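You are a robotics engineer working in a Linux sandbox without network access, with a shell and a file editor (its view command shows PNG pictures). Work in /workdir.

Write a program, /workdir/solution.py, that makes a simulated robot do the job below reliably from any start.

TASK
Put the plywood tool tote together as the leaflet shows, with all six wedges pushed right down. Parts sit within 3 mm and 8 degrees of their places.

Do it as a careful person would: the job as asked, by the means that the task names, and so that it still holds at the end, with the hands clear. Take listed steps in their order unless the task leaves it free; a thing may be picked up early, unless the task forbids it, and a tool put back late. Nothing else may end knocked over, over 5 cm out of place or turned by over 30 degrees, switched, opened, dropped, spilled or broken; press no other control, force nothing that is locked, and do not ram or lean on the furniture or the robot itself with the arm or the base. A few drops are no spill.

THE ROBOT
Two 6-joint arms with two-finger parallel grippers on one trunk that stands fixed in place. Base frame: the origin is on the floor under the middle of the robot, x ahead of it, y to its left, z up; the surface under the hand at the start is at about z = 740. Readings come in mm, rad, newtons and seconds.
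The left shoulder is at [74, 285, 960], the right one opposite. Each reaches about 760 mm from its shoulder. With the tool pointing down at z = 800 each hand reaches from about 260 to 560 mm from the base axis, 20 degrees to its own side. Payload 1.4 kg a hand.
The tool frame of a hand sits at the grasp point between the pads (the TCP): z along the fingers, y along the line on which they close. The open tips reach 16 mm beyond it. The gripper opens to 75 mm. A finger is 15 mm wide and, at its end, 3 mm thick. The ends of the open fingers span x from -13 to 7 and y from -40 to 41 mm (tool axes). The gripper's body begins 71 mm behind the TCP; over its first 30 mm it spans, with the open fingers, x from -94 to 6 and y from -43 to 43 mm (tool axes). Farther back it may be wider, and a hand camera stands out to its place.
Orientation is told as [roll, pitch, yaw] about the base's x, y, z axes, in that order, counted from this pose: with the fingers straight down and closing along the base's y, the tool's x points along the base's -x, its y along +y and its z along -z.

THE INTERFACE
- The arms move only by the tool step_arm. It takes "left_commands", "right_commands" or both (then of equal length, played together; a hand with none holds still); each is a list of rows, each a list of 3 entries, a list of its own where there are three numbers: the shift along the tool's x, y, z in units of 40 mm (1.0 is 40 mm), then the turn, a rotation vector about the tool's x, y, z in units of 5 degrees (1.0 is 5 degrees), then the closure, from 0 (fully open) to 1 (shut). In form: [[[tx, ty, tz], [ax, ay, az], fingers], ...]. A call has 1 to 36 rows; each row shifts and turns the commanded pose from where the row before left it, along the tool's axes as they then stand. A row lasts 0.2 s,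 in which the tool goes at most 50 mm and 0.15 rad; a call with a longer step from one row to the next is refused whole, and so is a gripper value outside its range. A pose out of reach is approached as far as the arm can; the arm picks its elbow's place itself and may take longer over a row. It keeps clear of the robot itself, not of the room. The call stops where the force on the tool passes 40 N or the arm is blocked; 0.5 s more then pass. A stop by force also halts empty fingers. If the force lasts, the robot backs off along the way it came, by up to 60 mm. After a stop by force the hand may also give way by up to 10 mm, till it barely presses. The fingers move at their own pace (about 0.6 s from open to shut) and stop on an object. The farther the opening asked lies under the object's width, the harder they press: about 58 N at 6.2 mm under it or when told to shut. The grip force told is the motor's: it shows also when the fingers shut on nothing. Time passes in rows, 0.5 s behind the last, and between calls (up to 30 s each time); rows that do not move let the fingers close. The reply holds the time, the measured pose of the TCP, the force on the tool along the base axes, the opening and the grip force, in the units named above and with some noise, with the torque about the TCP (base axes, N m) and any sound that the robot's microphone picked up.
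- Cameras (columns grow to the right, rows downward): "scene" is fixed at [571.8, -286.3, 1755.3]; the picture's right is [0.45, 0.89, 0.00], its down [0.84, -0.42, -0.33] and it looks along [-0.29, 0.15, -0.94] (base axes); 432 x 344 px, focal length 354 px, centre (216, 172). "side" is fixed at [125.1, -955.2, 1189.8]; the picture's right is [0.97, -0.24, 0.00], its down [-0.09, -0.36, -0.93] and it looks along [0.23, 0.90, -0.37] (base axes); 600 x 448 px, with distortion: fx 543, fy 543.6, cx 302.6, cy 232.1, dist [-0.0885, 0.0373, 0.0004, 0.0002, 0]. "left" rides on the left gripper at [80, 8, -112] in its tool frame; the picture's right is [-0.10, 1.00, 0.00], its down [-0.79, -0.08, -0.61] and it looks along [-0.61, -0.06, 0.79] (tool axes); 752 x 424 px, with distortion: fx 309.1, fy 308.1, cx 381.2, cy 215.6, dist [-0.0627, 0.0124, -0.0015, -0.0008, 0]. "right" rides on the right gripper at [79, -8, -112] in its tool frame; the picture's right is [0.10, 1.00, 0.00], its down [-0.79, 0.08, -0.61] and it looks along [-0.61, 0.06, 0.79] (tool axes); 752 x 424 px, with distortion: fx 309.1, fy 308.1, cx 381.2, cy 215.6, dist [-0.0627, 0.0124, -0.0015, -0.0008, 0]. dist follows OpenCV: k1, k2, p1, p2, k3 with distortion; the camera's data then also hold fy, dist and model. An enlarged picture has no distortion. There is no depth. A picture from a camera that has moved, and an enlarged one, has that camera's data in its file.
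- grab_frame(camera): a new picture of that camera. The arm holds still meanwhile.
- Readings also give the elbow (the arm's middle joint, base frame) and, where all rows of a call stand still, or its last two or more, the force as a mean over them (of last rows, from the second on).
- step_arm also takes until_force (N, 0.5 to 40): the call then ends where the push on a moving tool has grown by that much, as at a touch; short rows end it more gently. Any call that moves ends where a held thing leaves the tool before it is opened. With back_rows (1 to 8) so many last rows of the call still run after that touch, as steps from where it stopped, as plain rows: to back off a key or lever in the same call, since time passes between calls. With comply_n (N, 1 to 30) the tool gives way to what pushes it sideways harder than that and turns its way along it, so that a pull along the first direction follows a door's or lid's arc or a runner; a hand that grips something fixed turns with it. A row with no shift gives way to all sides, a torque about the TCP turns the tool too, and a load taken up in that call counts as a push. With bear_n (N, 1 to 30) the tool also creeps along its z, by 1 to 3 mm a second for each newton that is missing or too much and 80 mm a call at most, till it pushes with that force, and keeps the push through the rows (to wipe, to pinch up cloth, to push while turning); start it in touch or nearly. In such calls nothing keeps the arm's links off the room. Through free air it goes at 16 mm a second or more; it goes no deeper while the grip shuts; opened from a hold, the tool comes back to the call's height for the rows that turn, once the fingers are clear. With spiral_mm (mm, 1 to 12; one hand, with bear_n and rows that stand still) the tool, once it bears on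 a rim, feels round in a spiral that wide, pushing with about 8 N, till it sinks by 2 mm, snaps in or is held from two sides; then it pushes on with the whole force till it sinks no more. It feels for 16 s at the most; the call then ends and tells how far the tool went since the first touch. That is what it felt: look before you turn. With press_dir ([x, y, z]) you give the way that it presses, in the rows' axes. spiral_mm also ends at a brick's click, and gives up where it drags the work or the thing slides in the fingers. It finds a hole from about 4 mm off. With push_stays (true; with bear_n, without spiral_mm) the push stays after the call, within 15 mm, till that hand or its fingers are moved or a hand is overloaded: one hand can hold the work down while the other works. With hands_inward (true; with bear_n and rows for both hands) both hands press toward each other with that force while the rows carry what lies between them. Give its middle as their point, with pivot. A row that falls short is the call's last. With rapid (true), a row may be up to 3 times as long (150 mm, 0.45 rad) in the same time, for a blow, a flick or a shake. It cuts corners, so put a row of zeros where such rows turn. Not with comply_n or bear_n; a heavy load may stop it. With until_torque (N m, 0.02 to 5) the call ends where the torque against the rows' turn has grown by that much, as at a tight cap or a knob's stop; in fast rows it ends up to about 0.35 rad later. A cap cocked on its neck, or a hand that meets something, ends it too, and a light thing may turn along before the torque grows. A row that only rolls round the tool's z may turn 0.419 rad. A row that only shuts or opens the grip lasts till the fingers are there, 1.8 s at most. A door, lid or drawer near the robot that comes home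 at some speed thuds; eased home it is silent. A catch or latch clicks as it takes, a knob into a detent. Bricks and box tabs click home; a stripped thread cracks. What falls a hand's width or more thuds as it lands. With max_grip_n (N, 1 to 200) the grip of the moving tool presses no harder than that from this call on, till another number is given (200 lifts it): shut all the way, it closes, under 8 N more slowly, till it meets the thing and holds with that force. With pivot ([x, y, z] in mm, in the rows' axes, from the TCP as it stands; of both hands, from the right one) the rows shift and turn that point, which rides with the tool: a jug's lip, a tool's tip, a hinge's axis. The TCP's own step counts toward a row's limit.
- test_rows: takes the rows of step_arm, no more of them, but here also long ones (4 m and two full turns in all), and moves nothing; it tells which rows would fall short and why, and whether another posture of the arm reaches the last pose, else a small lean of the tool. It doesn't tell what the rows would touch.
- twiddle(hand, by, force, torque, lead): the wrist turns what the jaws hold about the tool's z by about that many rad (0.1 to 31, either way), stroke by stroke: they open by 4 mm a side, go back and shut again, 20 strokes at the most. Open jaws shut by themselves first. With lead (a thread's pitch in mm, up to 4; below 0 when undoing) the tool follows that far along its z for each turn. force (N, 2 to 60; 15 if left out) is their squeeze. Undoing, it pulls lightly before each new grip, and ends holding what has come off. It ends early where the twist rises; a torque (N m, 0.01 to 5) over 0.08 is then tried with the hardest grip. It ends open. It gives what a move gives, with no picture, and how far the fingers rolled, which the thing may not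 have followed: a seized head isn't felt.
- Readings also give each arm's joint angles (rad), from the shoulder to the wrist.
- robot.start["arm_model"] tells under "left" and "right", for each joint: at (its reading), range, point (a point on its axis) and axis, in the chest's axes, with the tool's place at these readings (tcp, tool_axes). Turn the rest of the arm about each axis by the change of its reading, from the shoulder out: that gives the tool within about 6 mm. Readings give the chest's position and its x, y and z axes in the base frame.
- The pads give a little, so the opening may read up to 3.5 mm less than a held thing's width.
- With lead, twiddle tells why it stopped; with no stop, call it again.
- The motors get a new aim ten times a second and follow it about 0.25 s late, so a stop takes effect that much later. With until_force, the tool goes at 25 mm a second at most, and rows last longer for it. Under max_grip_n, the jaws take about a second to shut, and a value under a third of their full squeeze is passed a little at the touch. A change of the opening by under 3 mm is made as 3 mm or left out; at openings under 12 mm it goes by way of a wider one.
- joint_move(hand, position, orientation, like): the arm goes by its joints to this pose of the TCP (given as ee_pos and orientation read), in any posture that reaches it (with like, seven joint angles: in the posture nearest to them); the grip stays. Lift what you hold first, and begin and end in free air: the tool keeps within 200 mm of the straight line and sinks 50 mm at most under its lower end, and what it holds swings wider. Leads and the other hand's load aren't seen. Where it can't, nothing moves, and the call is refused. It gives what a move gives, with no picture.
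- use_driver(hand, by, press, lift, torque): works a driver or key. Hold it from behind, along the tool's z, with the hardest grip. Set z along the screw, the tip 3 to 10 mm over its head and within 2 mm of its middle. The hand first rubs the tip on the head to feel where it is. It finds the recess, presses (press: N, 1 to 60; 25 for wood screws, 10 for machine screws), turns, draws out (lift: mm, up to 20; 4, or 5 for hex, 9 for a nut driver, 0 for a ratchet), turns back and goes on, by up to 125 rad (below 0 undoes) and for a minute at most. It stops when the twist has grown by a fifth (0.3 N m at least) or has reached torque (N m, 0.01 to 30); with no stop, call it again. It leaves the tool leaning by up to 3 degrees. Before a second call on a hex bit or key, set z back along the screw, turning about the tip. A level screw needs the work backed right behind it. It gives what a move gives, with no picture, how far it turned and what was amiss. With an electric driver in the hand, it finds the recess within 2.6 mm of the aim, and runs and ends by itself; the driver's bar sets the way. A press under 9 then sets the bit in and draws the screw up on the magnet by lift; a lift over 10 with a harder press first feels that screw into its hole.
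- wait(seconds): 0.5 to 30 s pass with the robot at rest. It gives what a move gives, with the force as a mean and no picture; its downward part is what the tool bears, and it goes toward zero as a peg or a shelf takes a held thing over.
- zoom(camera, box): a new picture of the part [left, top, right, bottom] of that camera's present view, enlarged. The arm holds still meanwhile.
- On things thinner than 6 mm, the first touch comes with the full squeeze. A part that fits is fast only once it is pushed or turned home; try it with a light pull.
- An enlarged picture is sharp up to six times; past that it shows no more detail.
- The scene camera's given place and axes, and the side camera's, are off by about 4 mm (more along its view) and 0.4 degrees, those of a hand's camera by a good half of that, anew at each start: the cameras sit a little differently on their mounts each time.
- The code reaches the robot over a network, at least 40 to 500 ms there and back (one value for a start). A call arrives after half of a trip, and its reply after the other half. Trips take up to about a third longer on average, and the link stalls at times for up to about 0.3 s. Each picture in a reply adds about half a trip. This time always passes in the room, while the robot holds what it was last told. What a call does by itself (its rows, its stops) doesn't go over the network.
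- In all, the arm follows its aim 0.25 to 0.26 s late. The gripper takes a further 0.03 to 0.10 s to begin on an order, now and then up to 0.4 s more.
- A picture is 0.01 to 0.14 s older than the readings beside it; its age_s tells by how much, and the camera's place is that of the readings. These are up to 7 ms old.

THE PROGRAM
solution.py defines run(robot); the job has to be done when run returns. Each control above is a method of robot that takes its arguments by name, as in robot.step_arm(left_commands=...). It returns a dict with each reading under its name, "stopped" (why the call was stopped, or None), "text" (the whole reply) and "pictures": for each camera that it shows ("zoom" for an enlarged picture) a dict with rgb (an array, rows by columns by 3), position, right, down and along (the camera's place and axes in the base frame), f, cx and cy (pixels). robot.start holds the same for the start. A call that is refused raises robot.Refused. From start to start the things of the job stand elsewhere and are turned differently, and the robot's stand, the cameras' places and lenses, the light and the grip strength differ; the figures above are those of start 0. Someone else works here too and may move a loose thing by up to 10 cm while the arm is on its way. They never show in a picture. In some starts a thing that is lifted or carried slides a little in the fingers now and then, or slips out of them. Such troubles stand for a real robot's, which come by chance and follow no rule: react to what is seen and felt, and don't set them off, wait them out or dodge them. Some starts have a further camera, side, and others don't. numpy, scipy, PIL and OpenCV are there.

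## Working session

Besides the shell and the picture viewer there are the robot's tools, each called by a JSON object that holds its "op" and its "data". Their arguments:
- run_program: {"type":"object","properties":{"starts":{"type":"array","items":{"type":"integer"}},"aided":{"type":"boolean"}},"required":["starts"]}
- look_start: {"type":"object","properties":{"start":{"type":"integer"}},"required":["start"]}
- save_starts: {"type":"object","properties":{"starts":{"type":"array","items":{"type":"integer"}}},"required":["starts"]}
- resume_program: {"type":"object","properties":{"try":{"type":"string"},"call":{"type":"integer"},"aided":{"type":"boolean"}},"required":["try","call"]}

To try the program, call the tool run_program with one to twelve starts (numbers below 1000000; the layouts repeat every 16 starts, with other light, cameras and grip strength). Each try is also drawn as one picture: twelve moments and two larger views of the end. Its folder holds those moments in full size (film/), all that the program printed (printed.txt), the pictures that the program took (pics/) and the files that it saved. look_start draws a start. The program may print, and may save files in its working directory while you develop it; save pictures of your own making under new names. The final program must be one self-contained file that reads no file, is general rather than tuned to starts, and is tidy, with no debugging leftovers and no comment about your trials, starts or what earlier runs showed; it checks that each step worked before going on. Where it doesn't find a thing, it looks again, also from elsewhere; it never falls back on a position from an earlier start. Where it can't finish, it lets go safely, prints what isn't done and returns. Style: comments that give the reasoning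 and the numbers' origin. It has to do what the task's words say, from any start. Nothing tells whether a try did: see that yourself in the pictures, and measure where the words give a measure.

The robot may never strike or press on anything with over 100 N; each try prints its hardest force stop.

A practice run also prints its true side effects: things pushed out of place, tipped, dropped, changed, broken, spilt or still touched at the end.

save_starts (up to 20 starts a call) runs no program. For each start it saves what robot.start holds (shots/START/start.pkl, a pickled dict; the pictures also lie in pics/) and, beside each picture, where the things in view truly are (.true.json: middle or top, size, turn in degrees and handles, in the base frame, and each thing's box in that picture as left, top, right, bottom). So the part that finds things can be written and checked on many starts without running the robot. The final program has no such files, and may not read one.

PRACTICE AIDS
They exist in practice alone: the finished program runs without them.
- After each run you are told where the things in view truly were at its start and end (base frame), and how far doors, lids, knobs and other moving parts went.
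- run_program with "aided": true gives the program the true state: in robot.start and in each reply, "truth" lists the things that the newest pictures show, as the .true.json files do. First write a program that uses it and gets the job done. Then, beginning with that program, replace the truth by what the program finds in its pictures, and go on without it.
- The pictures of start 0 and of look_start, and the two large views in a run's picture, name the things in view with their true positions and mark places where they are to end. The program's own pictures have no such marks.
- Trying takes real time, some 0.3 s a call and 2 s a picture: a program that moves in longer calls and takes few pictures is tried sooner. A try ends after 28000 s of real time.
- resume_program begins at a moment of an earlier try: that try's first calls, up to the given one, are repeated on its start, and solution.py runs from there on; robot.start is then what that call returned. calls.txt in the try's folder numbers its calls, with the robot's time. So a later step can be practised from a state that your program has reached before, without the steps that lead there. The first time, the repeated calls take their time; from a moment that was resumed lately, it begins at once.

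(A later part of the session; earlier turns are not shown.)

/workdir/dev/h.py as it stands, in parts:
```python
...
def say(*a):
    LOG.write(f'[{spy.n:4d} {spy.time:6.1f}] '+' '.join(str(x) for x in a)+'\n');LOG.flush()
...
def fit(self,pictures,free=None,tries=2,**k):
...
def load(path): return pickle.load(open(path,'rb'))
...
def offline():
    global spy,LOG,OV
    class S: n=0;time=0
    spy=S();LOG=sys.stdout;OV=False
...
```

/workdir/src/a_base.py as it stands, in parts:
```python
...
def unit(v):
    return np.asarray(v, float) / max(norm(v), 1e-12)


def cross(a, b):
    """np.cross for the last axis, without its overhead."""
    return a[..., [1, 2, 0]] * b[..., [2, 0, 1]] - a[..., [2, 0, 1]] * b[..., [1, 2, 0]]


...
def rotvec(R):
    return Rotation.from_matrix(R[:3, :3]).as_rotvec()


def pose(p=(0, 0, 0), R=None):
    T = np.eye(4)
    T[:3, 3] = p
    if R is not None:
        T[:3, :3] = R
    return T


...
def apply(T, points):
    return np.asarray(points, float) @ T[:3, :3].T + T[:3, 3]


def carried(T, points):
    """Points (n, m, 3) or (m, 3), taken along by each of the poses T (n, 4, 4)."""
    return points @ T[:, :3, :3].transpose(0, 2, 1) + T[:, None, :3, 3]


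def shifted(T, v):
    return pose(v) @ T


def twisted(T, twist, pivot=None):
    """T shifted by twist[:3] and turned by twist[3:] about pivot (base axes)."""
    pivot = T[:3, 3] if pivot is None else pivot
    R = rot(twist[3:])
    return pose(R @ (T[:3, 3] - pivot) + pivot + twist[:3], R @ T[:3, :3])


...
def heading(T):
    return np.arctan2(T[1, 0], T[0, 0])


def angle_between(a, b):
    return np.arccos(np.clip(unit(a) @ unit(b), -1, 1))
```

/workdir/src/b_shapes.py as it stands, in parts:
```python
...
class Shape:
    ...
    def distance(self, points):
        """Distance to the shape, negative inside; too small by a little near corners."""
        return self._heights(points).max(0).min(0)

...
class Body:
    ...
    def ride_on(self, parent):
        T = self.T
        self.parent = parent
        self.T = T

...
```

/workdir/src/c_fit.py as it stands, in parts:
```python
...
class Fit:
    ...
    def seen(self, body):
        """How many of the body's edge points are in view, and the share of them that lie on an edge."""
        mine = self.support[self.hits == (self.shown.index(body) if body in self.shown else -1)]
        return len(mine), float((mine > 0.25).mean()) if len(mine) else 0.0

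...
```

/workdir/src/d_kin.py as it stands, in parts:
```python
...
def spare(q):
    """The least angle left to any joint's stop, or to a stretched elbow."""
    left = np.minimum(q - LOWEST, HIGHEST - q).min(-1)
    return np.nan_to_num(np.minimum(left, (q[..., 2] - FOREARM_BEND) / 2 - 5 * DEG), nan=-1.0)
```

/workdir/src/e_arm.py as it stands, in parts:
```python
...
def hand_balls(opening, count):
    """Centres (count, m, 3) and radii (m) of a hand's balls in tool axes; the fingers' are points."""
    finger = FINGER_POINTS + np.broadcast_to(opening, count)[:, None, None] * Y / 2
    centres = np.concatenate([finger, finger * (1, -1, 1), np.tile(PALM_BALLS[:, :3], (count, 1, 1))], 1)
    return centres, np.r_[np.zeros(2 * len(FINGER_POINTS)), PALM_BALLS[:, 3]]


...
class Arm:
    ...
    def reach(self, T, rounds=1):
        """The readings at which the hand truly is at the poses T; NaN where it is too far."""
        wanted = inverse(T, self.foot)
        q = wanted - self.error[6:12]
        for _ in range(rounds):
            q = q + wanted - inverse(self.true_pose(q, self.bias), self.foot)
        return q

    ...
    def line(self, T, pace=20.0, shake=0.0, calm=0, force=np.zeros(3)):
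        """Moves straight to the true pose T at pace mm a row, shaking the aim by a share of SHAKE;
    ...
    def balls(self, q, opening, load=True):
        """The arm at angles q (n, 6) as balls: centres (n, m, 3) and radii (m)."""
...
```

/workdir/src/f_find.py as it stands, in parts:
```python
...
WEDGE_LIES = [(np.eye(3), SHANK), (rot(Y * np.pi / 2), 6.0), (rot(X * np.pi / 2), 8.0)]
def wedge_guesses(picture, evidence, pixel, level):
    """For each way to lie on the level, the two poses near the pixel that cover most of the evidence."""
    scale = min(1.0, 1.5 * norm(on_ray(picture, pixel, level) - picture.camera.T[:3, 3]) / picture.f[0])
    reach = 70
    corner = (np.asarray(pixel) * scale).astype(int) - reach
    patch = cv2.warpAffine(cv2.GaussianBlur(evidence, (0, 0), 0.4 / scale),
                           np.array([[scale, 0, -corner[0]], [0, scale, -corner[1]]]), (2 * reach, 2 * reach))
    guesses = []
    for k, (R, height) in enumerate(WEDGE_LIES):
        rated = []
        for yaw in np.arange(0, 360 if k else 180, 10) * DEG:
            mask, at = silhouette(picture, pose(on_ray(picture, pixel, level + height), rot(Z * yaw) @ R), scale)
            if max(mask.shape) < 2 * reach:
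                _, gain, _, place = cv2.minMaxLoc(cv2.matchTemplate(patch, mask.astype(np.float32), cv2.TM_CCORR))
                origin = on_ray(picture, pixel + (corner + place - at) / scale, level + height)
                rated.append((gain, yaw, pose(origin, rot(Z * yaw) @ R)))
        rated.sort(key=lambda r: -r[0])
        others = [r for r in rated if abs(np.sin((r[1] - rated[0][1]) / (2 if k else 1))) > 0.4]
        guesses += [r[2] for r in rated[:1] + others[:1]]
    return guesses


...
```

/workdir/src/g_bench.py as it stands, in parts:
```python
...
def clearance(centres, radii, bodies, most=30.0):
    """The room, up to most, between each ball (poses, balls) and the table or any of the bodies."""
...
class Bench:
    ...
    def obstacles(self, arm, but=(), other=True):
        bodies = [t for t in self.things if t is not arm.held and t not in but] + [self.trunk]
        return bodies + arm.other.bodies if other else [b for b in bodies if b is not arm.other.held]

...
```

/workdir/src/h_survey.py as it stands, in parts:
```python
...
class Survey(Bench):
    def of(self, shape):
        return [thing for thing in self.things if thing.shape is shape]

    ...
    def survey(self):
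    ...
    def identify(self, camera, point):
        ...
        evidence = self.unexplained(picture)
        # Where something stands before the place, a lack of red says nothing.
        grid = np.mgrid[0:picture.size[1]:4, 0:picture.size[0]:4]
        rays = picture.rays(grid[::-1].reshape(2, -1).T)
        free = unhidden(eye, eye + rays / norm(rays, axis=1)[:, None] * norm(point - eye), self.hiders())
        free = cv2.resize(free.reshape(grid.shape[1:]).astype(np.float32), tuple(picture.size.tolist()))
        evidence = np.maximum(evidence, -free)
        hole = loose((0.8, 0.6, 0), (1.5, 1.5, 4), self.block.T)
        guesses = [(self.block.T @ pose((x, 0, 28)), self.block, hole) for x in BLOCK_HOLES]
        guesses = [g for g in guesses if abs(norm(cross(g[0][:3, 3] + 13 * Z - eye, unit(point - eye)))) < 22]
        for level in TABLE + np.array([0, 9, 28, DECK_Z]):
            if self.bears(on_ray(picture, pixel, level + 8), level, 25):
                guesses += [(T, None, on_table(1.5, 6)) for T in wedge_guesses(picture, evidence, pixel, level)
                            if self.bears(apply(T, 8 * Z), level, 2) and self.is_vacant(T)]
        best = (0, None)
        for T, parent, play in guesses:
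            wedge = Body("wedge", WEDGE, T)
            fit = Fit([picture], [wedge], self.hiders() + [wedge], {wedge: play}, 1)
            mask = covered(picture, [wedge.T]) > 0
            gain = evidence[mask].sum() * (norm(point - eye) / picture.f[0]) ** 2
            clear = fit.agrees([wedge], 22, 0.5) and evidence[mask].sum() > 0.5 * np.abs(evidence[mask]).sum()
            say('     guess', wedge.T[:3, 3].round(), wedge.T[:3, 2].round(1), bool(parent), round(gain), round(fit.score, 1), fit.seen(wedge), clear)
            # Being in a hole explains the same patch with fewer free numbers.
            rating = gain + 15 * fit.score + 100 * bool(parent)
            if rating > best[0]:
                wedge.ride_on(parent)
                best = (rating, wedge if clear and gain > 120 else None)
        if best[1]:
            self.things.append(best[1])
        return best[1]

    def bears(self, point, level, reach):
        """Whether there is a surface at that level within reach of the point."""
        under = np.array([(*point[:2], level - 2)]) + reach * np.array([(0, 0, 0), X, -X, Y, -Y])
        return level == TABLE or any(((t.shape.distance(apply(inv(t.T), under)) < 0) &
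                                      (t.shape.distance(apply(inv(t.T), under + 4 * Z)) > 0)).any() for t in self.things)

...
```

```bash
cd /workdir; python - <<'E'
p='src/h_survey.py';s=open(p).read()
s=s.replace('''        guesses = [(self.block.T @ pose((x, 0, 28)), self.block, hole) for x in BLOCK_HOLES]
        guesses = [g for g in guesses if abs(norm(cross(g[0][:3, 3] + 13 * Z - eye, unit(point - eye)))) < 22]
''','''        guesses = [(T, self.block, hole) for T in self.free_holes()
                   if norm(cross(apply(T, 13 * Z) - eye, unit(point - eye))) < 45]
''')
s=s.replace('''            say('     guess', wedge.T[:3, 3].round(), wedge.T[:3, 2].round(1), bool(parent), round(gain), round(fit.score, 1), fit.seen(wedge), clear)
''','')
s=s.replace('''    def bears(self''','''    def free_holes(self):
        holes = [self.block.T @ pose((x, 0, 28)) for x in BLOCK_HOLES]
        return [T for T in holes if all(norm(wedge.T[:3, 3] - T[:3, 3]) > 10 for wedge in self.of(WEDGE))]

    def bears(self''')
open(p,'w').write(s)
p='src/f_find.py';s=open(p).read()
s=s.replace('''    for k, (R, height) in enumerate(WEDGE_LIES):
''','''    for k, (R, height) in list(enumerate(WEDGE_LIES))[int(level > TABLE):]:     # one that fell there won't stand
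''')
open(p,'w').write(s)
E
cat > src/i_plan.py <<'E'
# ---------------------------------------------------------------------------
# Choosing a hand and a grasp
# ---------------------------------------------------------------------------

GRASP = np.dtype([("T", float, (4, 4)), ("width", float), ("cost", float)])     # T: the hand in the part's frame


def pinches(shape, tips, axis, width, leans, cost, down=-Z):
    """Grasps that close along axis with the fingertips at one of the tips, turned about that axis
    by leans (degrees) from the direction down. Those are left out where the part is in the hand's way."""
    grasps = []
    for tip, lean, y in itertools.product(np.array(tips, float), leans, (axis, -axis)):
        z = rot(axis * lean * DEG) @ down
        grasps.append((pose(tip - FINGERTIP * z, np.c_[cross(y, z), y, z]), width, cost(tip, lean)))
    grasps = np.array(grasps, GRASP)
    centres, radii = hand_balls(width + 2.0, len(grasps))
    room = shape.distance(carried(grasps["T"], centres).reshape(-1, 3)).reshape(len(grasps), -1) - 1.2 * radii
    return grasps[room.min(1) > 0.5]


# The fingertips touch first, so they are put near the line of the push that seats the part.
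GRASPS = {
    END: pinches(END, [(0, 0, z) for z in (70, 85, 100)], Y, 9, range(-50, 51, 10),
                 lambda tip, lean: tip[2] / 60 + abs(lean) / 100),
    SIDE: pinches(SIDE, [(0, 0, 22), (0, 0, 32)], Y, 9, range(-60, 61, 10), lambda tip, lean: tip[2] / 60 + abs(lean) / 100),
    DIVIDER: pinches(DIVIDER, [(0, 0, 22), (0, 0, 32)], Y, 9, range(-60, 61, 10), lambda tip, lean: tip[2] / 60 + abs(lean) / 100),
    BAR: pinches(BAR, [(x, 0, -2) for x in (-124, 124)], Y, 20, range(-60, 61, 10), lambda tip, lean: abs(lean) / 100),
    WEDGE: np.concatenate([pinches(WEDGE, [(0, 0, 10), (0, 0, 16)], axis, width, range(-100, 101, 5),
                                   lambda tip, lean: tip[2] / 30) for axis, width in ((Y, 16), (X, 12))])}
GAPE = 16.0     # how much wider than the part the fingers come and go


class Seat:
    """Where a part belongs on a body, and the straight way (in that body's axes, depth mm long) by which it gets there."""

    def __init__(self, name, shape, on, local, way, depth):
        self.name, self.shape, self.on, self.local, self.way, self.depth = name, shape, on, local, way, depth

    def direction(self):
        return self.on.T[:3, :3] @ self.way

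    def at(self, short=0.0):
        return shifted(self.on.T @ self.local, -short * self.direction())

    def turned(self, T):
        return Seat(self.name, self.shape, self.on, self.local @ T, self.way, self.depth)


class Planner(Survey):
    def strain(self, arm, hands, opening, bodies):
        """How ill each hand pose suits the arm: near 0 with room all round, infinite where it doesn't fit."""
        cost = np.full(len(hands), np.inf)
        q = arm.reach(hands)
        left = spare(q)
        able = left > 5 * DEG
        if able.any():
            centres, radii = arm.balls(q[able], np.broadcast_to(opening, len(hands))[able], load=False)
            # The fingertips are placed by sight; farther from them, errors of angle add up.
            need = 1.2 + 0.06 * norm(centres - carried(hands[able], FINGERTIP * Z[None]), axis=2)
            room = (clearance(centres, radii, bodies) - np.minimum(need, 14)).min(1)
            cost[able] = np.where(room > 0, np.exp(-np.abs(room) / 4), np.inf) + 1.5 * np.exp(-(left[able] / DEG - 5) / 10)
        return cost

    def rate(self, arm, stages, bodies):
        """The worst strain over the stages, each hand poses and openings."""
        worst = np.zeros(len(stages[0][0]))
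        for hands, opening in stages:
            k = np.isfinite(worst)
            if k.any():
                worst[k] = np.maximum(worst[k], self.strain(arm, hands[k], np.broadcast_to(opening, len(k))[k], bodies))
        return worst

    def rate_taking(self, arm, part, T, grasps):
        hands, wide = T @ grasps["T"], grasps["width"] + GAPE
        stages = [(hands @ pose(-back * Z), wide) for back in (0, 18, 40, 70)]
        stages += [(shifted(hands, up * Z), grasps["width"]) for up in (15, 40)]
        return self.rate(arm, stages, self.obstacles(arm, [part], other=False))

    def rate_seating(self, arm, part, seat, grasps):
        hands = seat.at() @ grasps["T"]
        stages = [(hands @ pose(-back * Z), grasps["width"] + GAPE) for back in (0, 18, 40)]
        stages += [(seat.at(short) @ grasps["T"], grasps["width"]) for short in np.linspace(0, seat.depth + 25, 4)[1:]]
        return self.rate(arm, stages, self.obstacles(arm, [part], other=False))

    def direct_plans(self, part, seat):
        """Ways to take the part and seat it without a new grip, best first: cost, arm, grasp, seat, part's pose."""
        plans = []
        # A bar or a wedge rolls into line with the fingers, so it can be taken a little askew.
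        rolls = [(pose(R=rot(X * a * DEG)), abs(a) / 15) for a in (0, -10, 10, -20, 20, -28, 28)] if part.shape is BAR else [(np.eye(4), 0)]
        for arm in self.arms:
            seats = [seat, seat.turned(HALF_TURN)]
            seating = np.array([self.rate_seating(arm, part, s, GRASPS[part.shape]) for s in seats])
            able = np.isfinite(seating).any(0)
            if not able.any():
                continue
            grasps, seating = GRASPS[part.shape][able], seating[:, able]
            for roll, extra in rolls:
                costs = self.rate_taking(arm, part, part.T @ roll, grasps) + 1.5 * seating.min(0) + grasps["cost"] + extra
                plans += [(costs[k], arm, grasps[k], seats[seating[:, k].argmin()], roll) for k in np.flatnonzero(np.isfinite(costs))]
        return sorted(plans, key=lambda plan: plan[0])

    def seats(self):
        """The leaflet's steps 2 to 7; within a step the order is free."""
        floor, across = self.floor, rot(Z * np.pi / 2)
        return [
            [Seat("end", END, floor, pose((s * END_X, 0, 0), across), -s * X, 38) for s in (1, -1)],
            [Seat("tenon wedge", WEDGE, floor, pose((s * HOLE_X, t * TENON_Y, DECK_Z)), -Z, SHANK) for s in (1, -1) for t in (1, -1)],
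            [Seat("side", SIDE, floor, pose((0, s * SIDE_Y, DECK_Z)), -Z, 54) for s in (-1, 1)],
            [Seat("divider", DIVIDER, floor, pose((s * DIVIDER_X, 0, 63), across), -Z, 27) for s in (1, -1)],
            [Seat("bar", BAR, floor, pose((0, 0, WINDOW_Z)), s * X, 247) for s in (1, -1)],
            [Seat("bar wedge", WEDGE, floor, pose((s * HOLE_X, 0, WINDOW_Z + 8)), -Z, SHANK) for s in (1, -1)]]


E
cd dev; cat > t10.py <<'E'
from h import *
offline()
def desc(plan,part):
    c,arm,g,seat,roll=plan;T=seat.at()@g['T'];lean=np.arccos(-T[2,2])/DEG
    return f"{arm.side[0]} c{c:.1f} lean{lean:.0f} cam{'up' if T[2,0]>0 else 'dn'} sp{spare(arm.reach(T))/DEG:.0f}"+(f" roll{rotvec(roll)[0]/DEG:.0f}" if part.shape is BAR else '')
for s in [int(a) for a in sys.argv[1:]]:
    b=load(f'../runs/014_start{s}/survey.pkl');b.__class__=Planner;t0=time.time()
    print('==',s,b.floor.T[:2,3].round(),round(heading(b.floor.T)/DEG))
    done=[]
    for step in b.seats():
        todo=list(step)
        while todo:
            opts=[(p[0][0],seat,part,p[0]) for seat in todo for part in b.of(seat.shape) if part not in done for p in [b.direct_plans(part,seat)] if p]
            if not opts:
                seat=todo[0];parts=[p for p in b.of(seat.shape) if p not in done];part=parts[0]
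                ok=[int(np.isfinite(b.rate_seating(a,part,seat,GRASPS[seat.shape])).sum()) for a in b.arms]
                print('  NONE',seat.name,seat.local[:2,3],'seat grasps',ok,[(p.T[:3,3].round().tolist(),p.T[2,:3].round().tolist(),[int(np.isfinite(b.rate_taking(a,p,p.T,GRASPS[p.shape])).sum()) for a in b.arms]) for p in parts])
            else:
                _,seat,part,plan=min(opts,key=lambda o:o[0])
                print('  ',seat.name,seat.local[:2,3],'from',part.T[:3,3].round(),desc(plan,part),len(opts))
            part.ride_on(b.floor);part.T=seat.at();done.append(part);todo.remove(seat)
            if seat.shape is BAR: break
    print(round(time.time()-t0),'s')
E
python t10.py 0 4
```

```text
== 0 [ 372. -173.] 94
   end [-104.5    0. ] from [ 375. -511.  749.] r c1.7 lean10 camdn sp46 3
   end [104.5   0. ] from [364. 256. 749.] l c2.0 lean20 camdn sp26 1
  NONE tenon wedge [116.  30.] seat grasps [0, 0] [([274.0, -215.0, 746.0], [-1.0, 0.0, 0.0], [0, 4]), ([252.0, -10.0, 761.0], [0.0, 0.0, 1.0], [15, 11]), ([187.0, 26.0, 761.0], [0.0, 0.0, 1.0], [2, 2]), ([219.0, -144.0, 768.0], [-0.0, -0.0, 1.0], [31, 29]), ([218.0, -236.0, 768.0], [-0.0, -0.0, 1.0], [1, 10]), ([187.0, -107.0, 761.0], [0.0, 0.0, 1.0], [0, 0])]
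  NONE tenon wedge [116. -30.] seat grasps [0, 0] [([252.0, -10.0, 761.0], [0.0, 0.0, 1.0], [15, 11]), ([187.0, 26.0, 761.0], [0.0, 0.0, 1.0], [2, 2]), ([219.0, -144.0, 768.0], [-0.0, -0.0, 1.0], [31, 29]), ([218.0, -236.0, 768.0], [-0.0, -0.0, 1.0], [1, 10]), ([187.0, -107.0, 761.0], [0.0, 0.0, 1.0], [0, 0])]
  NONE tenon wedge [-116.   30.] seat grasps [0, 0] [([187.0, 26.0, 761.0], [0.0, 0.0, 1.0], [2, 2]), ([219.0, -144.0, 768.0], [-0.0, -0.0, 1.0], [31, 29]), ([218.0, -236.0, 768.0], [-0.0, -0.0, 1.0], [1, 10]), ([187.0, -107.0, 761.0], [0.0, 0.0, 1.0], [0, 0])]
  NONE tenon wedge [-116.  -30.] seat grasps [0, 0] [([219.0, -144.0, 768.0], [-0.0, -0.0, 1.0], [34, 29]), ([218.0, -236.0, 768.0], [-0.0, -0.0, 1.0], [1, 10]), ([187.0, -107.0, 761.0], [0.0, 0.0, 1.0], [0, 0])]
   side [ 0.  55.5] from [ 384. -457.  749.] r c0.7 lean10 camdn sp47 3
  NONE side [  0.  -55.5] seat grasps [1, 8] [([351.0, 202.0, 749.0], [0.0, 0.0, 1.0], [12, 0])]
   divider [-33.3   0. ] from [ 393. -403.  749.] r c0.6 lean10 camdn sp45 4
   divider [33.3  0. ] from [339. 148. 749.] r c1.9 lean20 camdn sp48 1
   bar [0. 0.] from [ 494. -152.  767.] l c1.1 lean50 camdn sp46 roll0 2
   bar wedge [-116.    0.] from [ 218. -236.  768.] r c3.4 lean20 camdn sp25 2
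  NONE bar wedge [116.   0.] seat grasps [22, 2] [([187.0, -107.0, 761.0], [0.0, 0.0, 1.0], [0, 0])]
20 s
== 4 [546.  39.] 95
   end [104.5   0. ] from [533. 382. 749.] l c1.7 lean40 camdn sp39 2
   end [-104.5    0. ] from [ 566. -405.  749.] r c1.9 lean40 camdn sp31 1
   tenon wedge [-116.   30.] from [ 415. -112.  768.] r c2.5 lean45 camup sp21 1
  NONE tenon wedge [116.  30.] seat grasps [0, 0] [([446.0, 122.0, 761.0], [0.0, 0.0, 1.0], [16, 7]), ([443.0, 25.0, 761.0], [0.0, 0.0, 1.0], [24, 18]), ([414.0, -20.0, 768.0], [-0.0, 0.0, 1.0], [40, 43]), ([446.0, -22.0, 761.0], [0.0, 0.0, 1.0], [13, 8]), ([450.0, -94.0, 761.0], [0.0, 0.0, 1.0], [9, 20])]
  NONE tenon wedge [116. -30.] seat grasps [0, 0] [([443.0, 25.0, 761.0], [0.0, 0.0, 1.0], [24, 18]), ([414.0, -20.0, 768.0], [-0.0, 0.0, 1.0], [43, 43]), ([446.0, -22.0, 761.0], [0.0, 0.0, 1.0], [13, 8]), ([450.0, -94.0, 761.0], [0.0, 0.0, 1.0], [9, 20])]
  NONE tenon wedge [-116.  -30.] seat grasps [0, 0] [([414.0, -20.0, 768.0], [-0.0, 0.0, 1.0], [43, 43]), ([446.0, -22.0, 761.0], [0.0, 0.0, 1.0], [13, 8]), ([450.0, -94.0, 761.0], [0.0, 0.0, 1.0], [9, 20])]
   side [ 0.  55.5] from [533. 327. 749.] l c1.4 lean30 camdn sp26 2
  NONE side [  0.  -55.5] seat grasps [0, 0] [([555.0, -351.0, 749.0], [0.0, 0.0, 1.0], [0, 10])]
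   divider [33.3  0. ] from [532. 272. 749.] l c1.1 lean40 camdn sp32 4
   divider [-33.3   0. ] from [ 543. -297.  749.] r c1.3 lean50 camdn sp31 1
  NONE bar [0. 0.] seat grasps [0, 0] [([681.0, -10.0, 767.0], [0.0, 0.0, 1.0], [0, 0])]
   bar wedge [116.   0.] from [446. -22. 761.] l c2.1 lean55 camdn sp23 2
  NONE bar wedge [-116.    0.] seat grasps [0, 0] [([450.0, -94.0, 761.0], [0.0, 0.0, 1.0], [9, 22])]
12 s
```

```bash
cd /workdir/dev; cat > t11.py <<'E'
from h import *
offline()
def why(b,arm,hand,opening,but):
    q=arm.reach(hand)
    if not np.isfinite(q).all(): return 'far'
    left=np.minimum(q-LOWEST,HIGHEST-q);txt=f'j{left.argmin()+1}:{left.min()/DEG:.0f} sp{spare(q)/DEG:.0f}'
    c,r=arm.balls(q,opening,False);need=np.minimum(1.2+.06*norm(c-apply(hand,16*Z),axis=2),14)
    best=(99,)
    for t in b.obstacles(arm,but,False)+[None]:
        room=(clearance(c,r,[t] if t else [])-need)[0]
        if room.min()<best[0]-1e-6: best=(round(room.min(),1),t and t.name,apply(inv(hand),c[0,room.argmin()]).round().tolist())
    return txt+' '+str(best)
if __name__=='__main__':
  for s in [int(a) for a in sys.argv[1:]]:
    b=load(f'../runs/014_start{s}/survey.pkl');b.__class__=Planner
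    S=b.seats()
    for e,seat in zip(b.of(END),S[0]): e.T=seat.at()
    print('==',s,b.floor.T[:2,3].round(),round(heading(b.floor.T)/DEG))
    for seat in (S[1][1],S[1][3]):
        arm=b.arms[int(seat.local[0,3]<0)];sg=np.sign(seat.local[0,3]);print(arm.side,seat.at()[:3,3].round())
        for lean,y in ((10,1),(20,1),(30,1),(40,1),(50,1),(55,-1),(60,-1),(70,-1)):
            z=rot(Y*sg*lean*DEG)@-Z;yy=Y*y*sg;G=pose(np.array([0,0,10])-16*z,np.c_[cross(yy,z),yy,z]);T=seat.at()@G
            print('   ',lean,'up' if T[2,0]>0 else 'dn',why(b,arm,T,32,[]))
E
python t11.py 0 4 9 2>&1 | grep -v '^ *File\|^ *\^\|^ *~'
```

```text
== 0 [ 372. -173.] 94
left [393. -55. 776.]
    10 up j6:-21 sp-21 (np.float64(-0.2), 'end', [5.0, 19.0, 16.0])
    20 up j6:-19 sp-19 (np.float64(0.0), 'end', [5.0, 19.0, 16.0])
    30 up j6:-19 sp-19 (np.float64(0.4), 'end', [5.0, 19.0, 16.0])
    40 up j6:-20 sp-20 (np.float64(0.9), 'end', [5.0, 19.0, 16.0])
    50 up j6:-23 sp-23 (np.float64(1.5), 'end', [5.0, 19.0, 16.0])
    55 dn j5:48 sp46 (np.float64(-5.0), 'divider', [87.0, 8.0, -121.0])
    60 dn j5:44 sp44 (np.float64(-14.7), 'holder', [87.0, -8.0, -121.0])
    70 dn j5:38 sp38 (np.float64(-26.7), 'holder', [87.0, 8.0, -121.0])
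right [ 410. -286.  776.]
    10 up j6:39 sp39 (np.float64(-0.5), 'end', [5.0, 19.0, 16.0])
    20 up j4:44 sp41 (np.float64(-0.2), 'end', [5.0, 19.0, 16.0])
    30 up j4:40 sp39 (np.float64(-12.1), 'divider', [-96.0, -19.0, -53.0])
    40 up j4:34 sp34 (np.float64(-22.9), 'divider', [-85.0, 17.0, -76.0])
    50 up j4:26 sp26 (np.float64(-27.1), 'side', [-88.0, 46.0, -164.0])
    55 dn j6:-3 sp-3 (np.float64(-20.0), 'side', [87.0, 8.0, -121.0])
    60 dn j6:-9 sp-9 (np.float64(-20.0), 'side', [87.0, 8.0, -121.0])
    70 dn j6:-23 sp-23 (np.float64(-31.0), 'holder', [87.0, 8.0, -121.0])
== 4 [546.  39.] 95
left [565. 157. 776.]
    10 up j6:14 sp14 (np.float64(-0.4), 'end', [5.0, 19.0, 16.0])
    20 up j6:17 sp17 (np.float64(-0.2), 'end', [5.0, 19.0, 16.0])
    30 up j6:20 sp19 (np.float64(-12.2), 'divider', [-96.0, 19.0, -53.0])
    40 up j6:22 sp20 (np.float64(-20.5), 'divider', [-85.0, 33.0, -76.0])
    50 up j6:24 sp20 (np.float64(-25.2), 'divider', [-69.0, 0.0, -76.0])
    55 dn j5:31 sp21 (np.float64(-26.1), 'side', [87.0, 8.0, -121.0])
    60 dn j5:26 sp22 (np.float64(-26.1), 'side', [87.0, 8.0, -121.0])
    70 dn j5:16 sp16 (np.float64(-31.1), 'holder', [87.0, 8.0, -121.0])
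right [587. -74. 776.]
    10 up far
    20 up far
    30 up far
    40 up far
    50 up far
    55 dn far
    60 dn far
    70 dn far
Traceback (most recent call last):
```

```bash
cd /workdir/dev; sed -i 's/best=(round(room.min(),1)/best=(float(round(room.min(),1))/' t11.py; cat > t12.py <<'E'
from t11 import *
b=load(f'../runs/014_start0/survey.pkl');b.__class__=Planner
w=b.of(WEDGE)[5];print(w.T.round(2))
for arm in b.arms[1:]:
  for ax in (Y,X):
    for lean in (-40,-25,-10,0,10,25,40):
      for y in (1,-1):
        z=rot(ax*lean*DEG)@-Z;yy=ax*y;G=pose(np.array([0,0,16])-16*z,np.c_[cross(yy,z),yy,z]);T=w.T@G
        if T[0,0]<.3: print(arm.side,ax,lean,T[:3,0].round(1),T[:3,2].round(1),why(b,arm,T,32,[w]))
b=load(f'../runs/014_start4/survey.pkl');b.__class__=Planner
S=b.seats()
for e,seat in zip(b.of(END),S[0]): e.T=seat.at()
for lean,y in ((0,1),(10,1),(20,1),(30,1),(20,-1),(30,-1),(40,-1)):
    z=rot(Y*lean*DEG)@-Z;yy=Y*y;G=pose(np.array([124,0,-2])-16*z,np.c_[cross(yy,z),yy,z]);seat=S[4][1]
    print(lean,y,[why(b,b.arms[0],seat.at(d)@G,36,[]) for d in (0,272)])
E
python t12.py
```

```text
[[   0.89   -0.46    0.    187.4 ]
 [   0.46    0.89    0.   -107.18]
 [   0.      0.      1.    761.  ]
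 [   0.      0.      0.      1.  ]]
right [0. 1. 0.] -40 [-0.7 -0.4 -0.6] [ 0.6  0.3 -0.8] j3:7 sp7 (-53.0, 'trunk', [87.0, 8.0, -121.0])
right [0. 1. 0.] -25 [-0.8 -0.4 -0.4] [ 0.4  0.2 -0.9] j3:19 sp19 (-25.5, 'trunk', [6.0, 36.0, -41.0])
right [0. 1. 0.] -10 [-0.9 -0.5 -0.2] [ 0.2  0.1 -1. ] j3:32 sp32 (-16.3, 'trunk', [6.0, 38.0, -48.0])
right [0. 1. 0.] 0 [-0.9 -0.5  0. ] [ 0.  0. -1.] j3:41 sp41 (-7.2, 'trunk', [6.0, 39.0, -53.0])
right [0. 1. 0.] 10 [-0.9 -0.5  0.2] [-0.2 -0.1 -1. ] j4:48 sp48 (3.5, 'trunk', [6.0, 38.0, -48.0])
right [0. 1. 0.] 25 [-0.8 -0.4  0.4] [-0.4 -0.2 -0.9] j4:33 sp33 (3.6, 'block', [-7.0, -19.0, 16.0])
right [0. 1. 0.] 40 [-0.7 -0.4  0.6] [-0.6 -0.3 -0.8] j4:17 sp17 (-12.9, 'floor', [-96.0, -39.0, -53.0])
right [1. 0. 0.] -40 [-0.4  0.7 -0.6] [ 0.3 -0.6 -0.8] j6:-27 sp-27 (-53.0, 'trunk', [87.0, -8.0, -121.0])
right [1. 0. 0.] -25 [-0.4  0.8 -0.4] [ 0.2 -0.4 -0.9] j6:-15 sp-15 (-28.1, 'trunk', [6.0, -36.0, -41.0])
right [1. 0. 0.] -10 [-0.5  0.9 -0.2] [ 0.1 -0.2 -1. ] j6:-3 sp-3 (-21.8, 'trunk', [6.0, -36.0, -41.0])
right [1. 0. 0.] 0 [-0.5  0.9  0. ] [ 0.  0. -1.] j6:5 sp5 (-17.4, 'trunk', [6.0, -36.0, -41.0])
right [1. 0. 0.] 10 [-0.5  0.9  0.2] [-0.1  0.2 -1. ] j6:14 sp14 (-14.7, 'trunk', [6.0, -38.0, -48.0])
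right [1. 0. 0.] 25 [-0.4  0.8  0.4] [-0.2  0.4 -0.9] j3:23 sp23 (-7.7, 'trunk', [6.0, -39.0, -53.0])
right [1. 0. 0.] 40 [-0.4  0.7  0.6] [-0.3  0.6 -0.8] j3:25 sp25 (-23.1, 'wedge', [-85.0, -33.0, -76.0])
0 1 ["j6:11 sp11 (6.0, 'end', [6.0, 26.0, -11.0])", "j4:12 sp12 (16.0, 'floor', [52.0, 320.0, -175.0])"]
10 1 ["j6:14 sp14 (7.5, 'end', [5.0, 21.0, 16.0])", "j4:7 sp7 (16.0, 'floor', [71.0, 315.0, -153.0])"]
20 1 ["j6:18 sp18 (7.7, 'end', [5.0, 21.0, 16.0])", "j4:-2 sp-2 (16.0, 'floor', [81.0, 309.0, -124.0])"]
30 1 ["j6:20 sp20 (8.1, 'end', [5.0, 21.0, 16.0])", 'far']
20 -1 ["j4:19 sp15 (-1.9, 'end', [-25.0, 19.0, -4.0])", "j4:6 sp6 (16.0, 'floor', [-120.0, -318.0, -143.0])"]
30 -1 ["j4:26 sp19 (0.4, 'end', [-25.0, -19.0, -4.0])", "j4:-2 sp-2 (16.0, 'floor', [-129.0, -312.0, -114.0])"]
40 -1 ["j4:31 sp22 (5.1, 'end', [-25.0, -25.0, -4.0])", "j4:-17 sp-17 (16.0, 'floor', [-120.0, -303.0, -76.0])"]
```

```bash
cd /workdir; python - <<'E'
p='src/i_plan.py';s=open(p).read()
a=s.index('# The fingertips touch first');b=s.index('class Planner')
s=s[:a]+'''def upright(tip, lean):
    return tip[2] / 60 + abs(tip[0]) / 60 + abs(lean) / 100


# The fingertips touch first, so they are put near the line of the push that seats the part.
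GRASPS = {
    END: pinches(END, [(0, 0, z) for z in (70, 85, 100)], Y, 9, range(-50, 51, 10), upright),
    SIDE: pinches(SIDE, [(x, 0, z) for x in (-60, 0, 60) for z in (22, 32)], Y, 9, range(-60, 61, 10), upright),
    DIVIDER: pinches(DIVIDER, [(0, 0, 22), (0, 0, 32)], Y, 9, range(-60, 61, 10), upright),
    # Far out the hand can only point outward; it then holds the bar by two opposite edges.
    BAR: np.concatenate([pinches(BAR, [(x, 0, 0) + roll @ (-6 * Z * bool(a) - 2 * Z) for x in (-124, 124)], roll @ Y,
                                 20 * roll[1, 1] + 16 * abs(roll[1, 2]), range(-60, 61, 10),
                                 lambda tip, lean: abs(lean) / 100 + bool(a), roll @ -Z)
                         for a in (0, -25, 25, -35, 35, -45, 45) for roll in [rot(X * a * DEG)]]),
    WEDGE: np.concatenate([pinches(WEDGE, [(x, 0, z) for x in (-2, 0, 2) for z in (10, 16)], Y, 16, range(-100, 101, 5),
                                   lambda tip, lean: tip[2] / 30 + abs(tip[0]) / 10),
                           pinches(WEDGE, [(0, 0, 10), (0, 0, 16)], X, 12, range(-100, 101, 5), lambda tip, lean: tip[2] / 30)])}
GAPE = 16.0     # how much wider than the part the fingers come and go
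# A part may go in askew, which gains 4 mm of reach a degree, and be let go before it binds.
# For each shape: the height that it turns about, and pairs of degrees and mm left to go.
ASKEW = {WEDGE: (-5, [(4, 0), (7, 6), (10, 10)]), SIDE: (50, [(2, 0), (5, 14), (9, 19)]), BAR: (0, [(4, 0)])}


class Seat:
    """Where a part belongs on a body, and the straight way (in that body's axes, depth mm long) by which it gets there."""

    def __init__(self, name, shape, on, local, way, depth, left=0.0, cost=0.0):
        self.name, self.shape, self.on, self.local, self.way, self.depth = name, shape, on, local, way, depth
        self.left, self.cost = left, cost

    def direction(self):
        return self.on.T[:3, :3] @ self.way

    def at(self, short=0.0):
        return shifted(self.on.T @ self.local, -short * self.direction())

    def ways(self):
        """The seat with the part either way round, straight and, on the tote, askew."""
        height, tilts = ASKEW.get(self.shape, (0, [])) if self.on.shape is FLOOR else (0, [])
        outward = -np.sign(self.on.T[0, 1]) * X     # turning about this swings the part's foot away from the robot
        ways = []
        for degrees, left in [(0, 0)] + tilts:
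            T = twisted(self.local, np.r_[0, 0, 0, -outward * degrees * DEG], apply(self.local, height * Z))
            ways += [Seat(self.name, self.shape, self.on, T @ turn, rot(-outward * degrees * DEG) @ self.way, self.depth,
                          left, degrees / 5 + 0.5 * bool(left)) for turn in (np.eye(4), HALF_TURN)]
        return ways


'''+s[b:]
a=s.index('    def rate_taking');b=s.index('    def seats')
s=s[:a]+'''    def rate_taking(self, arm, part, grasps):
        hands, wide = part.T @ grasps["T"], grasps["width"] + GAPE
        stages = [(hands @ pose(-back * Z), wide) for back in (0, 18, 40, 65)]
        stages += [(shifted(hands, up * Z), grasps["width"]) for up in (15, 30)]
        return self.rate(arm, stages, self.obstacles(arm, [part], other=False))

    def rate_seating(self, arm, part, seat, grasps):
        hands = seat.at(seat.left) @ grasps["T"]
        stages = [(hands @ pose(-back * Z), grasps["width"] + GAPE) for back in (0, 18, 40)]
        stages += [(seat.at(short) @ grasps["T"], grasps["width"]) for short in np.linspace(seat.left, seat.depth + 20, 4)[1:]]
        costs = self.rate(arm, stages, self.obstacles(arm, [part], other=False))
        if part.shape is BAR:       # it is pushed from its rear end
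            costs[grasps["T"][:, 0, 3] * (seat.local[:3, 0] @ seat.way) > 0] = np.inf
        return 1.5 * costs + seat.cost

    def plan(self, parts, seats):
        """For each part and seat that one grip can join: cost, arm, grasp, and the way into the seat."""
        plans = {}
        grasps = GRASPS[seats[0].shape]
        for arm in self.arms:
            taking = np.array([self.rate_taking(arm, part, grasps) for part in parts]) + grasps["cost"]
            able = np.isfinite(taking).any(0)
            for seat in seats if able.any() else []:
                for way in seat.ways():
                    if way.cost > 0 and all(plans.get((part, seat), (np.inf,))[0] < way.cost + 1.5 for part in parts):
                        break
                    costs = taking[:, able] + self.rate_seating(arm, parts[0], way, grasps[able])
                    for part, row in zip(parts, costs):
                        if row.min() < plans.get((part, seat), (np.inf,))[0]:
                            plans[part, seat] = (row.min(), arm, grasps[able][row.argmin()], way)
        return plans

'''+s[b:]
s=s.replace('''    def seats(self):''','''    def hole_seats(self):
        return [Seat("hole", WEDGE, self.block, inv(self.block.T) @ T, -Z, SHANK) for T in self.free_holes()]

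    def seats(self):''')
open(p,'w').write(s)
E
cd dev; cat > t10.py <<'E'
from h import *
offline()
def desc(plan,part):
    c,arm,g,seat=plan;T=seat.at()@g['T'];lean=np.arccos(-T[2,2])/DEG
    return f"{arm.side[0]} c{c:.1f} l{lean:.0f}{'up' if T[2,0]>0 else 'dn'} sp{spare(arm.reach(T))/DEG:.0f}"+(f" w{g['width']:.0f}" if part.shape is BAR else '')+(f" ASK{angle_between(seat.local[:3,2],Z)/DEG:.0f}" if seat.cost else '')
for s in [int(a) for a in sys.argv[1:]]:
    b=load(f'../runs/014_start{s}/survey.pkl');b.__class__=Planner;t0=time.time()
    for w in b.of(WEDGE):
        if w.T[2,3]>780: w.ride_on(b.block);w.T=min(b.free_holes(),key=lambda T:norm(T[:3,3]-w.T[:3,3]))
    out=[f'== {s} {b.floor.T[:2,3].round()} {round(heading(b.floor.T)/DEG)}']
    done=[]
    for step in b.seats():
        todo=list(step);line=[]
        while todo:
            parts=[p for p in b.of(todo[0].shape) if p not in done]
            plans=b.plan(parts,todo)
            if not plans and todo[0].shape is WEDGE:
                loose_=[p for p in parts if p.parent is None]
                pl=b.plan(loose_,b.hole_seats()) if loose_ else {}
                if pl:
                    (part,seat),plan=min(pl.items(),key=lambda o:o[1][0]);line.append('[HOME '+desc(plan,part)+']');part.ride_on(b.block);part.T=seat.at();continue
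            if not plans:
                seat=todo[0];part=parts[0]
                ok=[max(int(np.isfinite(b.rate_seating(a,part,w,GRASPS[seat.shape])).sum()) for w in seat.ways()) for a in b.arms]
                line.append(f'NONE {seat.local[:2,3]} seat{ok} '+str([(p.T[:3,3].round().astype(int).tolist(),int(np.abs(p.T[2,:3]).argmax()),[int(np.isfinite(b.rate_taking(a,p,GRASPS[p.shape])).sum()) for a in b.arms]) for p in parts]))
            else:
                n=min(len(todo),len(parts))
                best=min((sum(plans.get(k,(20,))[0] for k in zip(ps,todo)),i,ps) for i,ps in enumerate(itertools.permutations(parts,n))) if todo[0].shape is not BAR else None
                keys=[k for k in zip(best[2],todo) if k in plans] if best else list(plans)
                part,seat=min(keys,key=lambda k:plans[k][0]);line.append(desc(plans[part,seat],part))
            part.ride_on(b.floor);part.T=seat.at();done.append(part);todo.remove(seat)
            if seat.shape is BAR: break
        out.append(f'  {step[0].name}: '+' | '.join(line))
    print('\n'.join(out),round(time.time()-t0),'s',flush=True)
E
(python t10.py 0 1 2 3 4 6 > ../tmp/a.txt &  python t10.py 8 10 12 13 14 15 > ../tmp/b.txt; wait); cat ../tmp/a.txt ../tmp/b.txt
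```

```text
== 0 [ 372. -173.] 94
  end: r c1.7 l10dn sp46 | l c2.0 l20dn sp26
  tenon wedge: r c2.3 l10up sp42 | r c2.5 l10up sp39 | [HOME r c1.4 l10up sp41] | l c3.9 l50dn sp47 ASK4 | NONE [116. -30.] seat[0, 10] [([274, -215, 746], 0, [0, 13]), ([218, -236, 768], 2, [4, 24]), ([187, -107, 761], 2, [0, 0])]
  side: r c0.8 l10dn sp38 | l c1.8 l30dn sp26
  divider: r c0.6 l10dn sp45 | r c1.8 l20dn sp48
  bar: l c1.1 l50dn sp46 w20
  bar wedge: r c2.5 l5dn sp29 | NONE [116.   0.] seat[124, 100] [([187, -107, 761], 2, [0, 0])] 59 s
== 1 [399. -18.] 83
  end: r c1.7 l10dn sp39 | l c1.7 l40dn sp50
  tenon wedge: l c2.6 l15up sp17 | r c3.2 l15up sp11 | l c3.2 l10up sp17 | r c3.4 l25up sp11
  side: l c0.9 l10dn sp31 | r c1.3 l30dn sp32
  divider: r c0.8 l20dn sp37 | l c0.9 l20dn sp32
  bar: r c1.8 l30up sp15 w20
  bar wedge: r c2.6 l15dn sp36 | NONE [116.   0.] seat[224, 47] [([305, 28, 748], 1, [0, 0])] 54 s
== 2 [518.  44.] 81
  end: l c1.7 l40dn sp44 | r c1.7 l40dn sp37
  tenon wedge: l c2.3 l30up sp28 | l c3.5 l11up sp20 ASK4 | [HOME r c1.0 l20dn sp46] | r c4.5 l40up sp5 | r c4.8 l51dn sp47 ASK10
  side: l c1.2 l10dn sp24 | r c4.5 l40dn sp13 ASK5
  divider: l c0.9 l30dn sp33 | r c1.2 l40dn sp26
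  bar: l c2.7 l25dn sp24 w25
  bar wedge: r c2.6 l40dn sp28 | l c3.1 l45dn sp18 ASK4 61 s
== 3 [370.  36.] 78
  end: r c1.7 l10dn sp41 | l c1.7 l10dn sp40
  tenon wedge: l c2.1 l10up sp29 | l c3.2 l5up sp27 | l c3.3 l5up sp15 | [HOME l c0.8 l0dn sp50] | l c5.8 l11up sp12 ASK10
  side: r c0.9 l10dn sp32 | l c1.0 l10dn sp26
  divider: l c0.7 l10dn sp36 | r c0.8 l10dn sp31
  bar: l c1.0 l0dn sp26 w20
  bar wedge: r c2.0 l40dn sp48 | l c2.4 l0dn sp25 57 s
== 4 [546.  39.] 95
  end: l c1.7 l40dn sp39 | r c1.9 l40dn sp31
  tenon wedge: r c2.3 l45up sp21 | l c3.0 l25up sp18 | r c5.7 l50dn sp12 ASK7 | [HOME l c1.1 l25dn sp46] | l c2.9 l10up sp13
  side: r c2.5 l40dn sp21 ASK2 | l c5.5 l41dn sp12 ASK9
  divider: l c1.1 l40dn sp32 | r c1.3 l50dn sp31
  bar: r c3.1 l40up sp20 w26
  bar wedge: l c2.5 l40dn sp19 | r c3.3 l60dn sp13 ASK4 50 s
== 6 [412. -66.] 95
  end: l c1.7 l40dn sp45 | r c1.8 l40dn sp39
  tenon wedge: r c1.9 l40up sp40 | r c2.0 l20up sp29 | r c4.0 l6up sp13 ASK4 | [HOME r c0.8 l15up sp47] | NONE [116. -30.] seat[0, 0] [([316, -79, 746], 0, [0, 0]), ([271, -54, 768], 2, [93, 76]), ([273, -193, 768], 2, [35, 169])]
  side: l c1.2 l30dn sp36 | r c1.3 l30dn sp29
  divider: r c0.8 l20dn sp40 | l c1.0 l30dn sp30
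  bar: r c2.0 l27up sp25 w25
  bar wedge: l c1.7 l40dn sp39 | r c1.8 l45dn sp28 66 s
== 8 [ 520. -186.] 77
  end: r c1.7 l40dn sp50 | l c2.2 l50dn sp27
  tenon wedge: r c2.1 l20up sp33 | r c2.0 l10up sp27 | l c2.7 l55dn sp14 | NONE [116. -30.] seat[0, 0] [([427, 55, 746], 0, [56, 6]), ([390, -134, 768], 2, [50, 113]), ([392, -88, 768], 2, [71, 113])]
  side: r c2.1 l30dn sp17 | l c4.8 l51dn sp18 ASK9
  divider: r c0.9 l30dn sp39 | l c1.8 l50dn sp17
  bar: NONE [0. 0.] seat[0, 20] [([649, -169, 767], 2, [0, 0])]
  bar wedge: r c2.3 l5up sp22 | r c3.9 l45dn sp30 ASK10 50 s
== 10 [530. -17.] 78
  end: r c1.7 l40dn sp40 | l c1.7 l40dn sp35
  tenon wedge: l c2.8 l10up sp17 | r c3.7 l20up sp9 | r c4.5 l25up sp7 | l c5.8 l11up sp13 ASK10
  side: l c1.7 l30dn sp19 | r c3.6 l40dn sp13 ASK2
  divider: l c1.1 l40dn sp30 | r c1.1 l40dn sp31
  bar: l c2.9 l40up sp26 w26
  bar wedge: r c1.4 l55dn sp34 | l c4.5 l75dn sp38 ASK10 47 s
== 12 [353. -61.] 86
  end: r c1.7 l10dn sp47 | l c1.7 l10dn sp37
  tenon wedge: r c2.7 l20up sp24 | [HOME l c0.8 l0dn sp39] | NONE [116.  30.] seat[0, 3] [([215, -177, 768], 2, [14, 20]), ([213, -131, 768], 2, [22, 14]), ([211, -85, 768], 2, [20, 27]), ([253, -158, 761], 2, [0, 0]), ([209, -39, 768], 2, [21, 11])] | NONE [116. -30.] seat[8, 2] [([213, -131, 768], 2, [22, 14]), ([211, -85, 768], 2, [20, 27]), ([253, -158, 761], 2, [0, 0]), ([209, -39, 768], 2, [21, 11])] | NONE [-116.   30.] seat[0, 30] [([211, -85, 768], 2, [20, 27]), ([253, -158, 761], 2, [0, 0]), ([209, -39, 768], 2, [21, 11])]
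  side: l c0.8 l10dn sp31 | r c0.8 l10dn sp32
  divider: r c0.7 l10dn sp41 | l c0.8 l20dn sp34
  bar: r c1.2 l10up sp19 w20
  bar wedge: r c4.0 l22dn sp49 ASK7 | NONE [116.   0.] seat[185, 61] [([253, -158, 761], 2, [0, 0])] 99 s
== 13 [492. -27.] 83
  end: l c1.7 l40dn sp41 | r c1.7 l40dn sp44
  tenon wedge: r c2.0 l55dn sp33 | r c2.3 l40up sp18 | l c3.6 l5up sp17 | NONE [116. -30.] seat[14, 0] [([312, -167, 746], 0, [0, 15]), ([373, -55, 768], 2, [91, 87]), ([373, -101, 768], 2, [42, 39])]
  side: l c1.3 l30dn sp28 | r c2.7 l40dn sp17
  divider: r c1.0 l40dn sp36 | l c1.0 l40dn sp34
  bar: r c4.4 l46up sp11 w25
  bar wedge: l c3.8 l40dn sp38 ASK10 | r c4.0 l45dn sp45 ASK10 50 s
== 14 [528. 104.] 79
  end: l c1.7 l40dn sp42 | r c1.9 l40dn sp27
  tenon wedge: l c2.4 l10up sp22 | r c2.6 l50dn sp29 | l c4.4 l6up sp10 ASK4 | l c5.5 l11up sp14 ASK10
  side: r c2.3 l40dn sp21 | l c5.0 l31dn sp10 ASK9
  divider: l c0.9 l30dn sp34 | r c1.9 l50dn sp18
  bar: r c2.8 l51dn sp45 w26
  bar wedge: r c1.5 l55dn sp33 | NONE [116.   0.] seat[145, 0] [([413, 20, 748], 1, [0, 0])] 52 s
== 15 [452.  -7.] 91
  end: l c1.7 l40dn sp47 | r c1.8 l20dn sp38
  tenon wedge: l c2.9 l40up sp17 | r c3.2 l10up sp11 | l c3.3 l10up sp10 | r c3.4 l5up sp11
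  side: l c1.1 l10dn sp25 | r c1.5 l30dn sp23
  divider: r c0.8 l20dn sp32 | l c0.9 l30dn sp34
  bar: l c3.0 l32up sp12 w25
  bar wedge: NONE [116.   0.] seat[215, 34] [([282, 143, 748], 1, [4, 0]), ([371, -39, 746], 0, [0, 0])] | NONE [-116.    0.] seat[38, 223] [([371, -39, 746], 0, [0, 0])] 54 s
```

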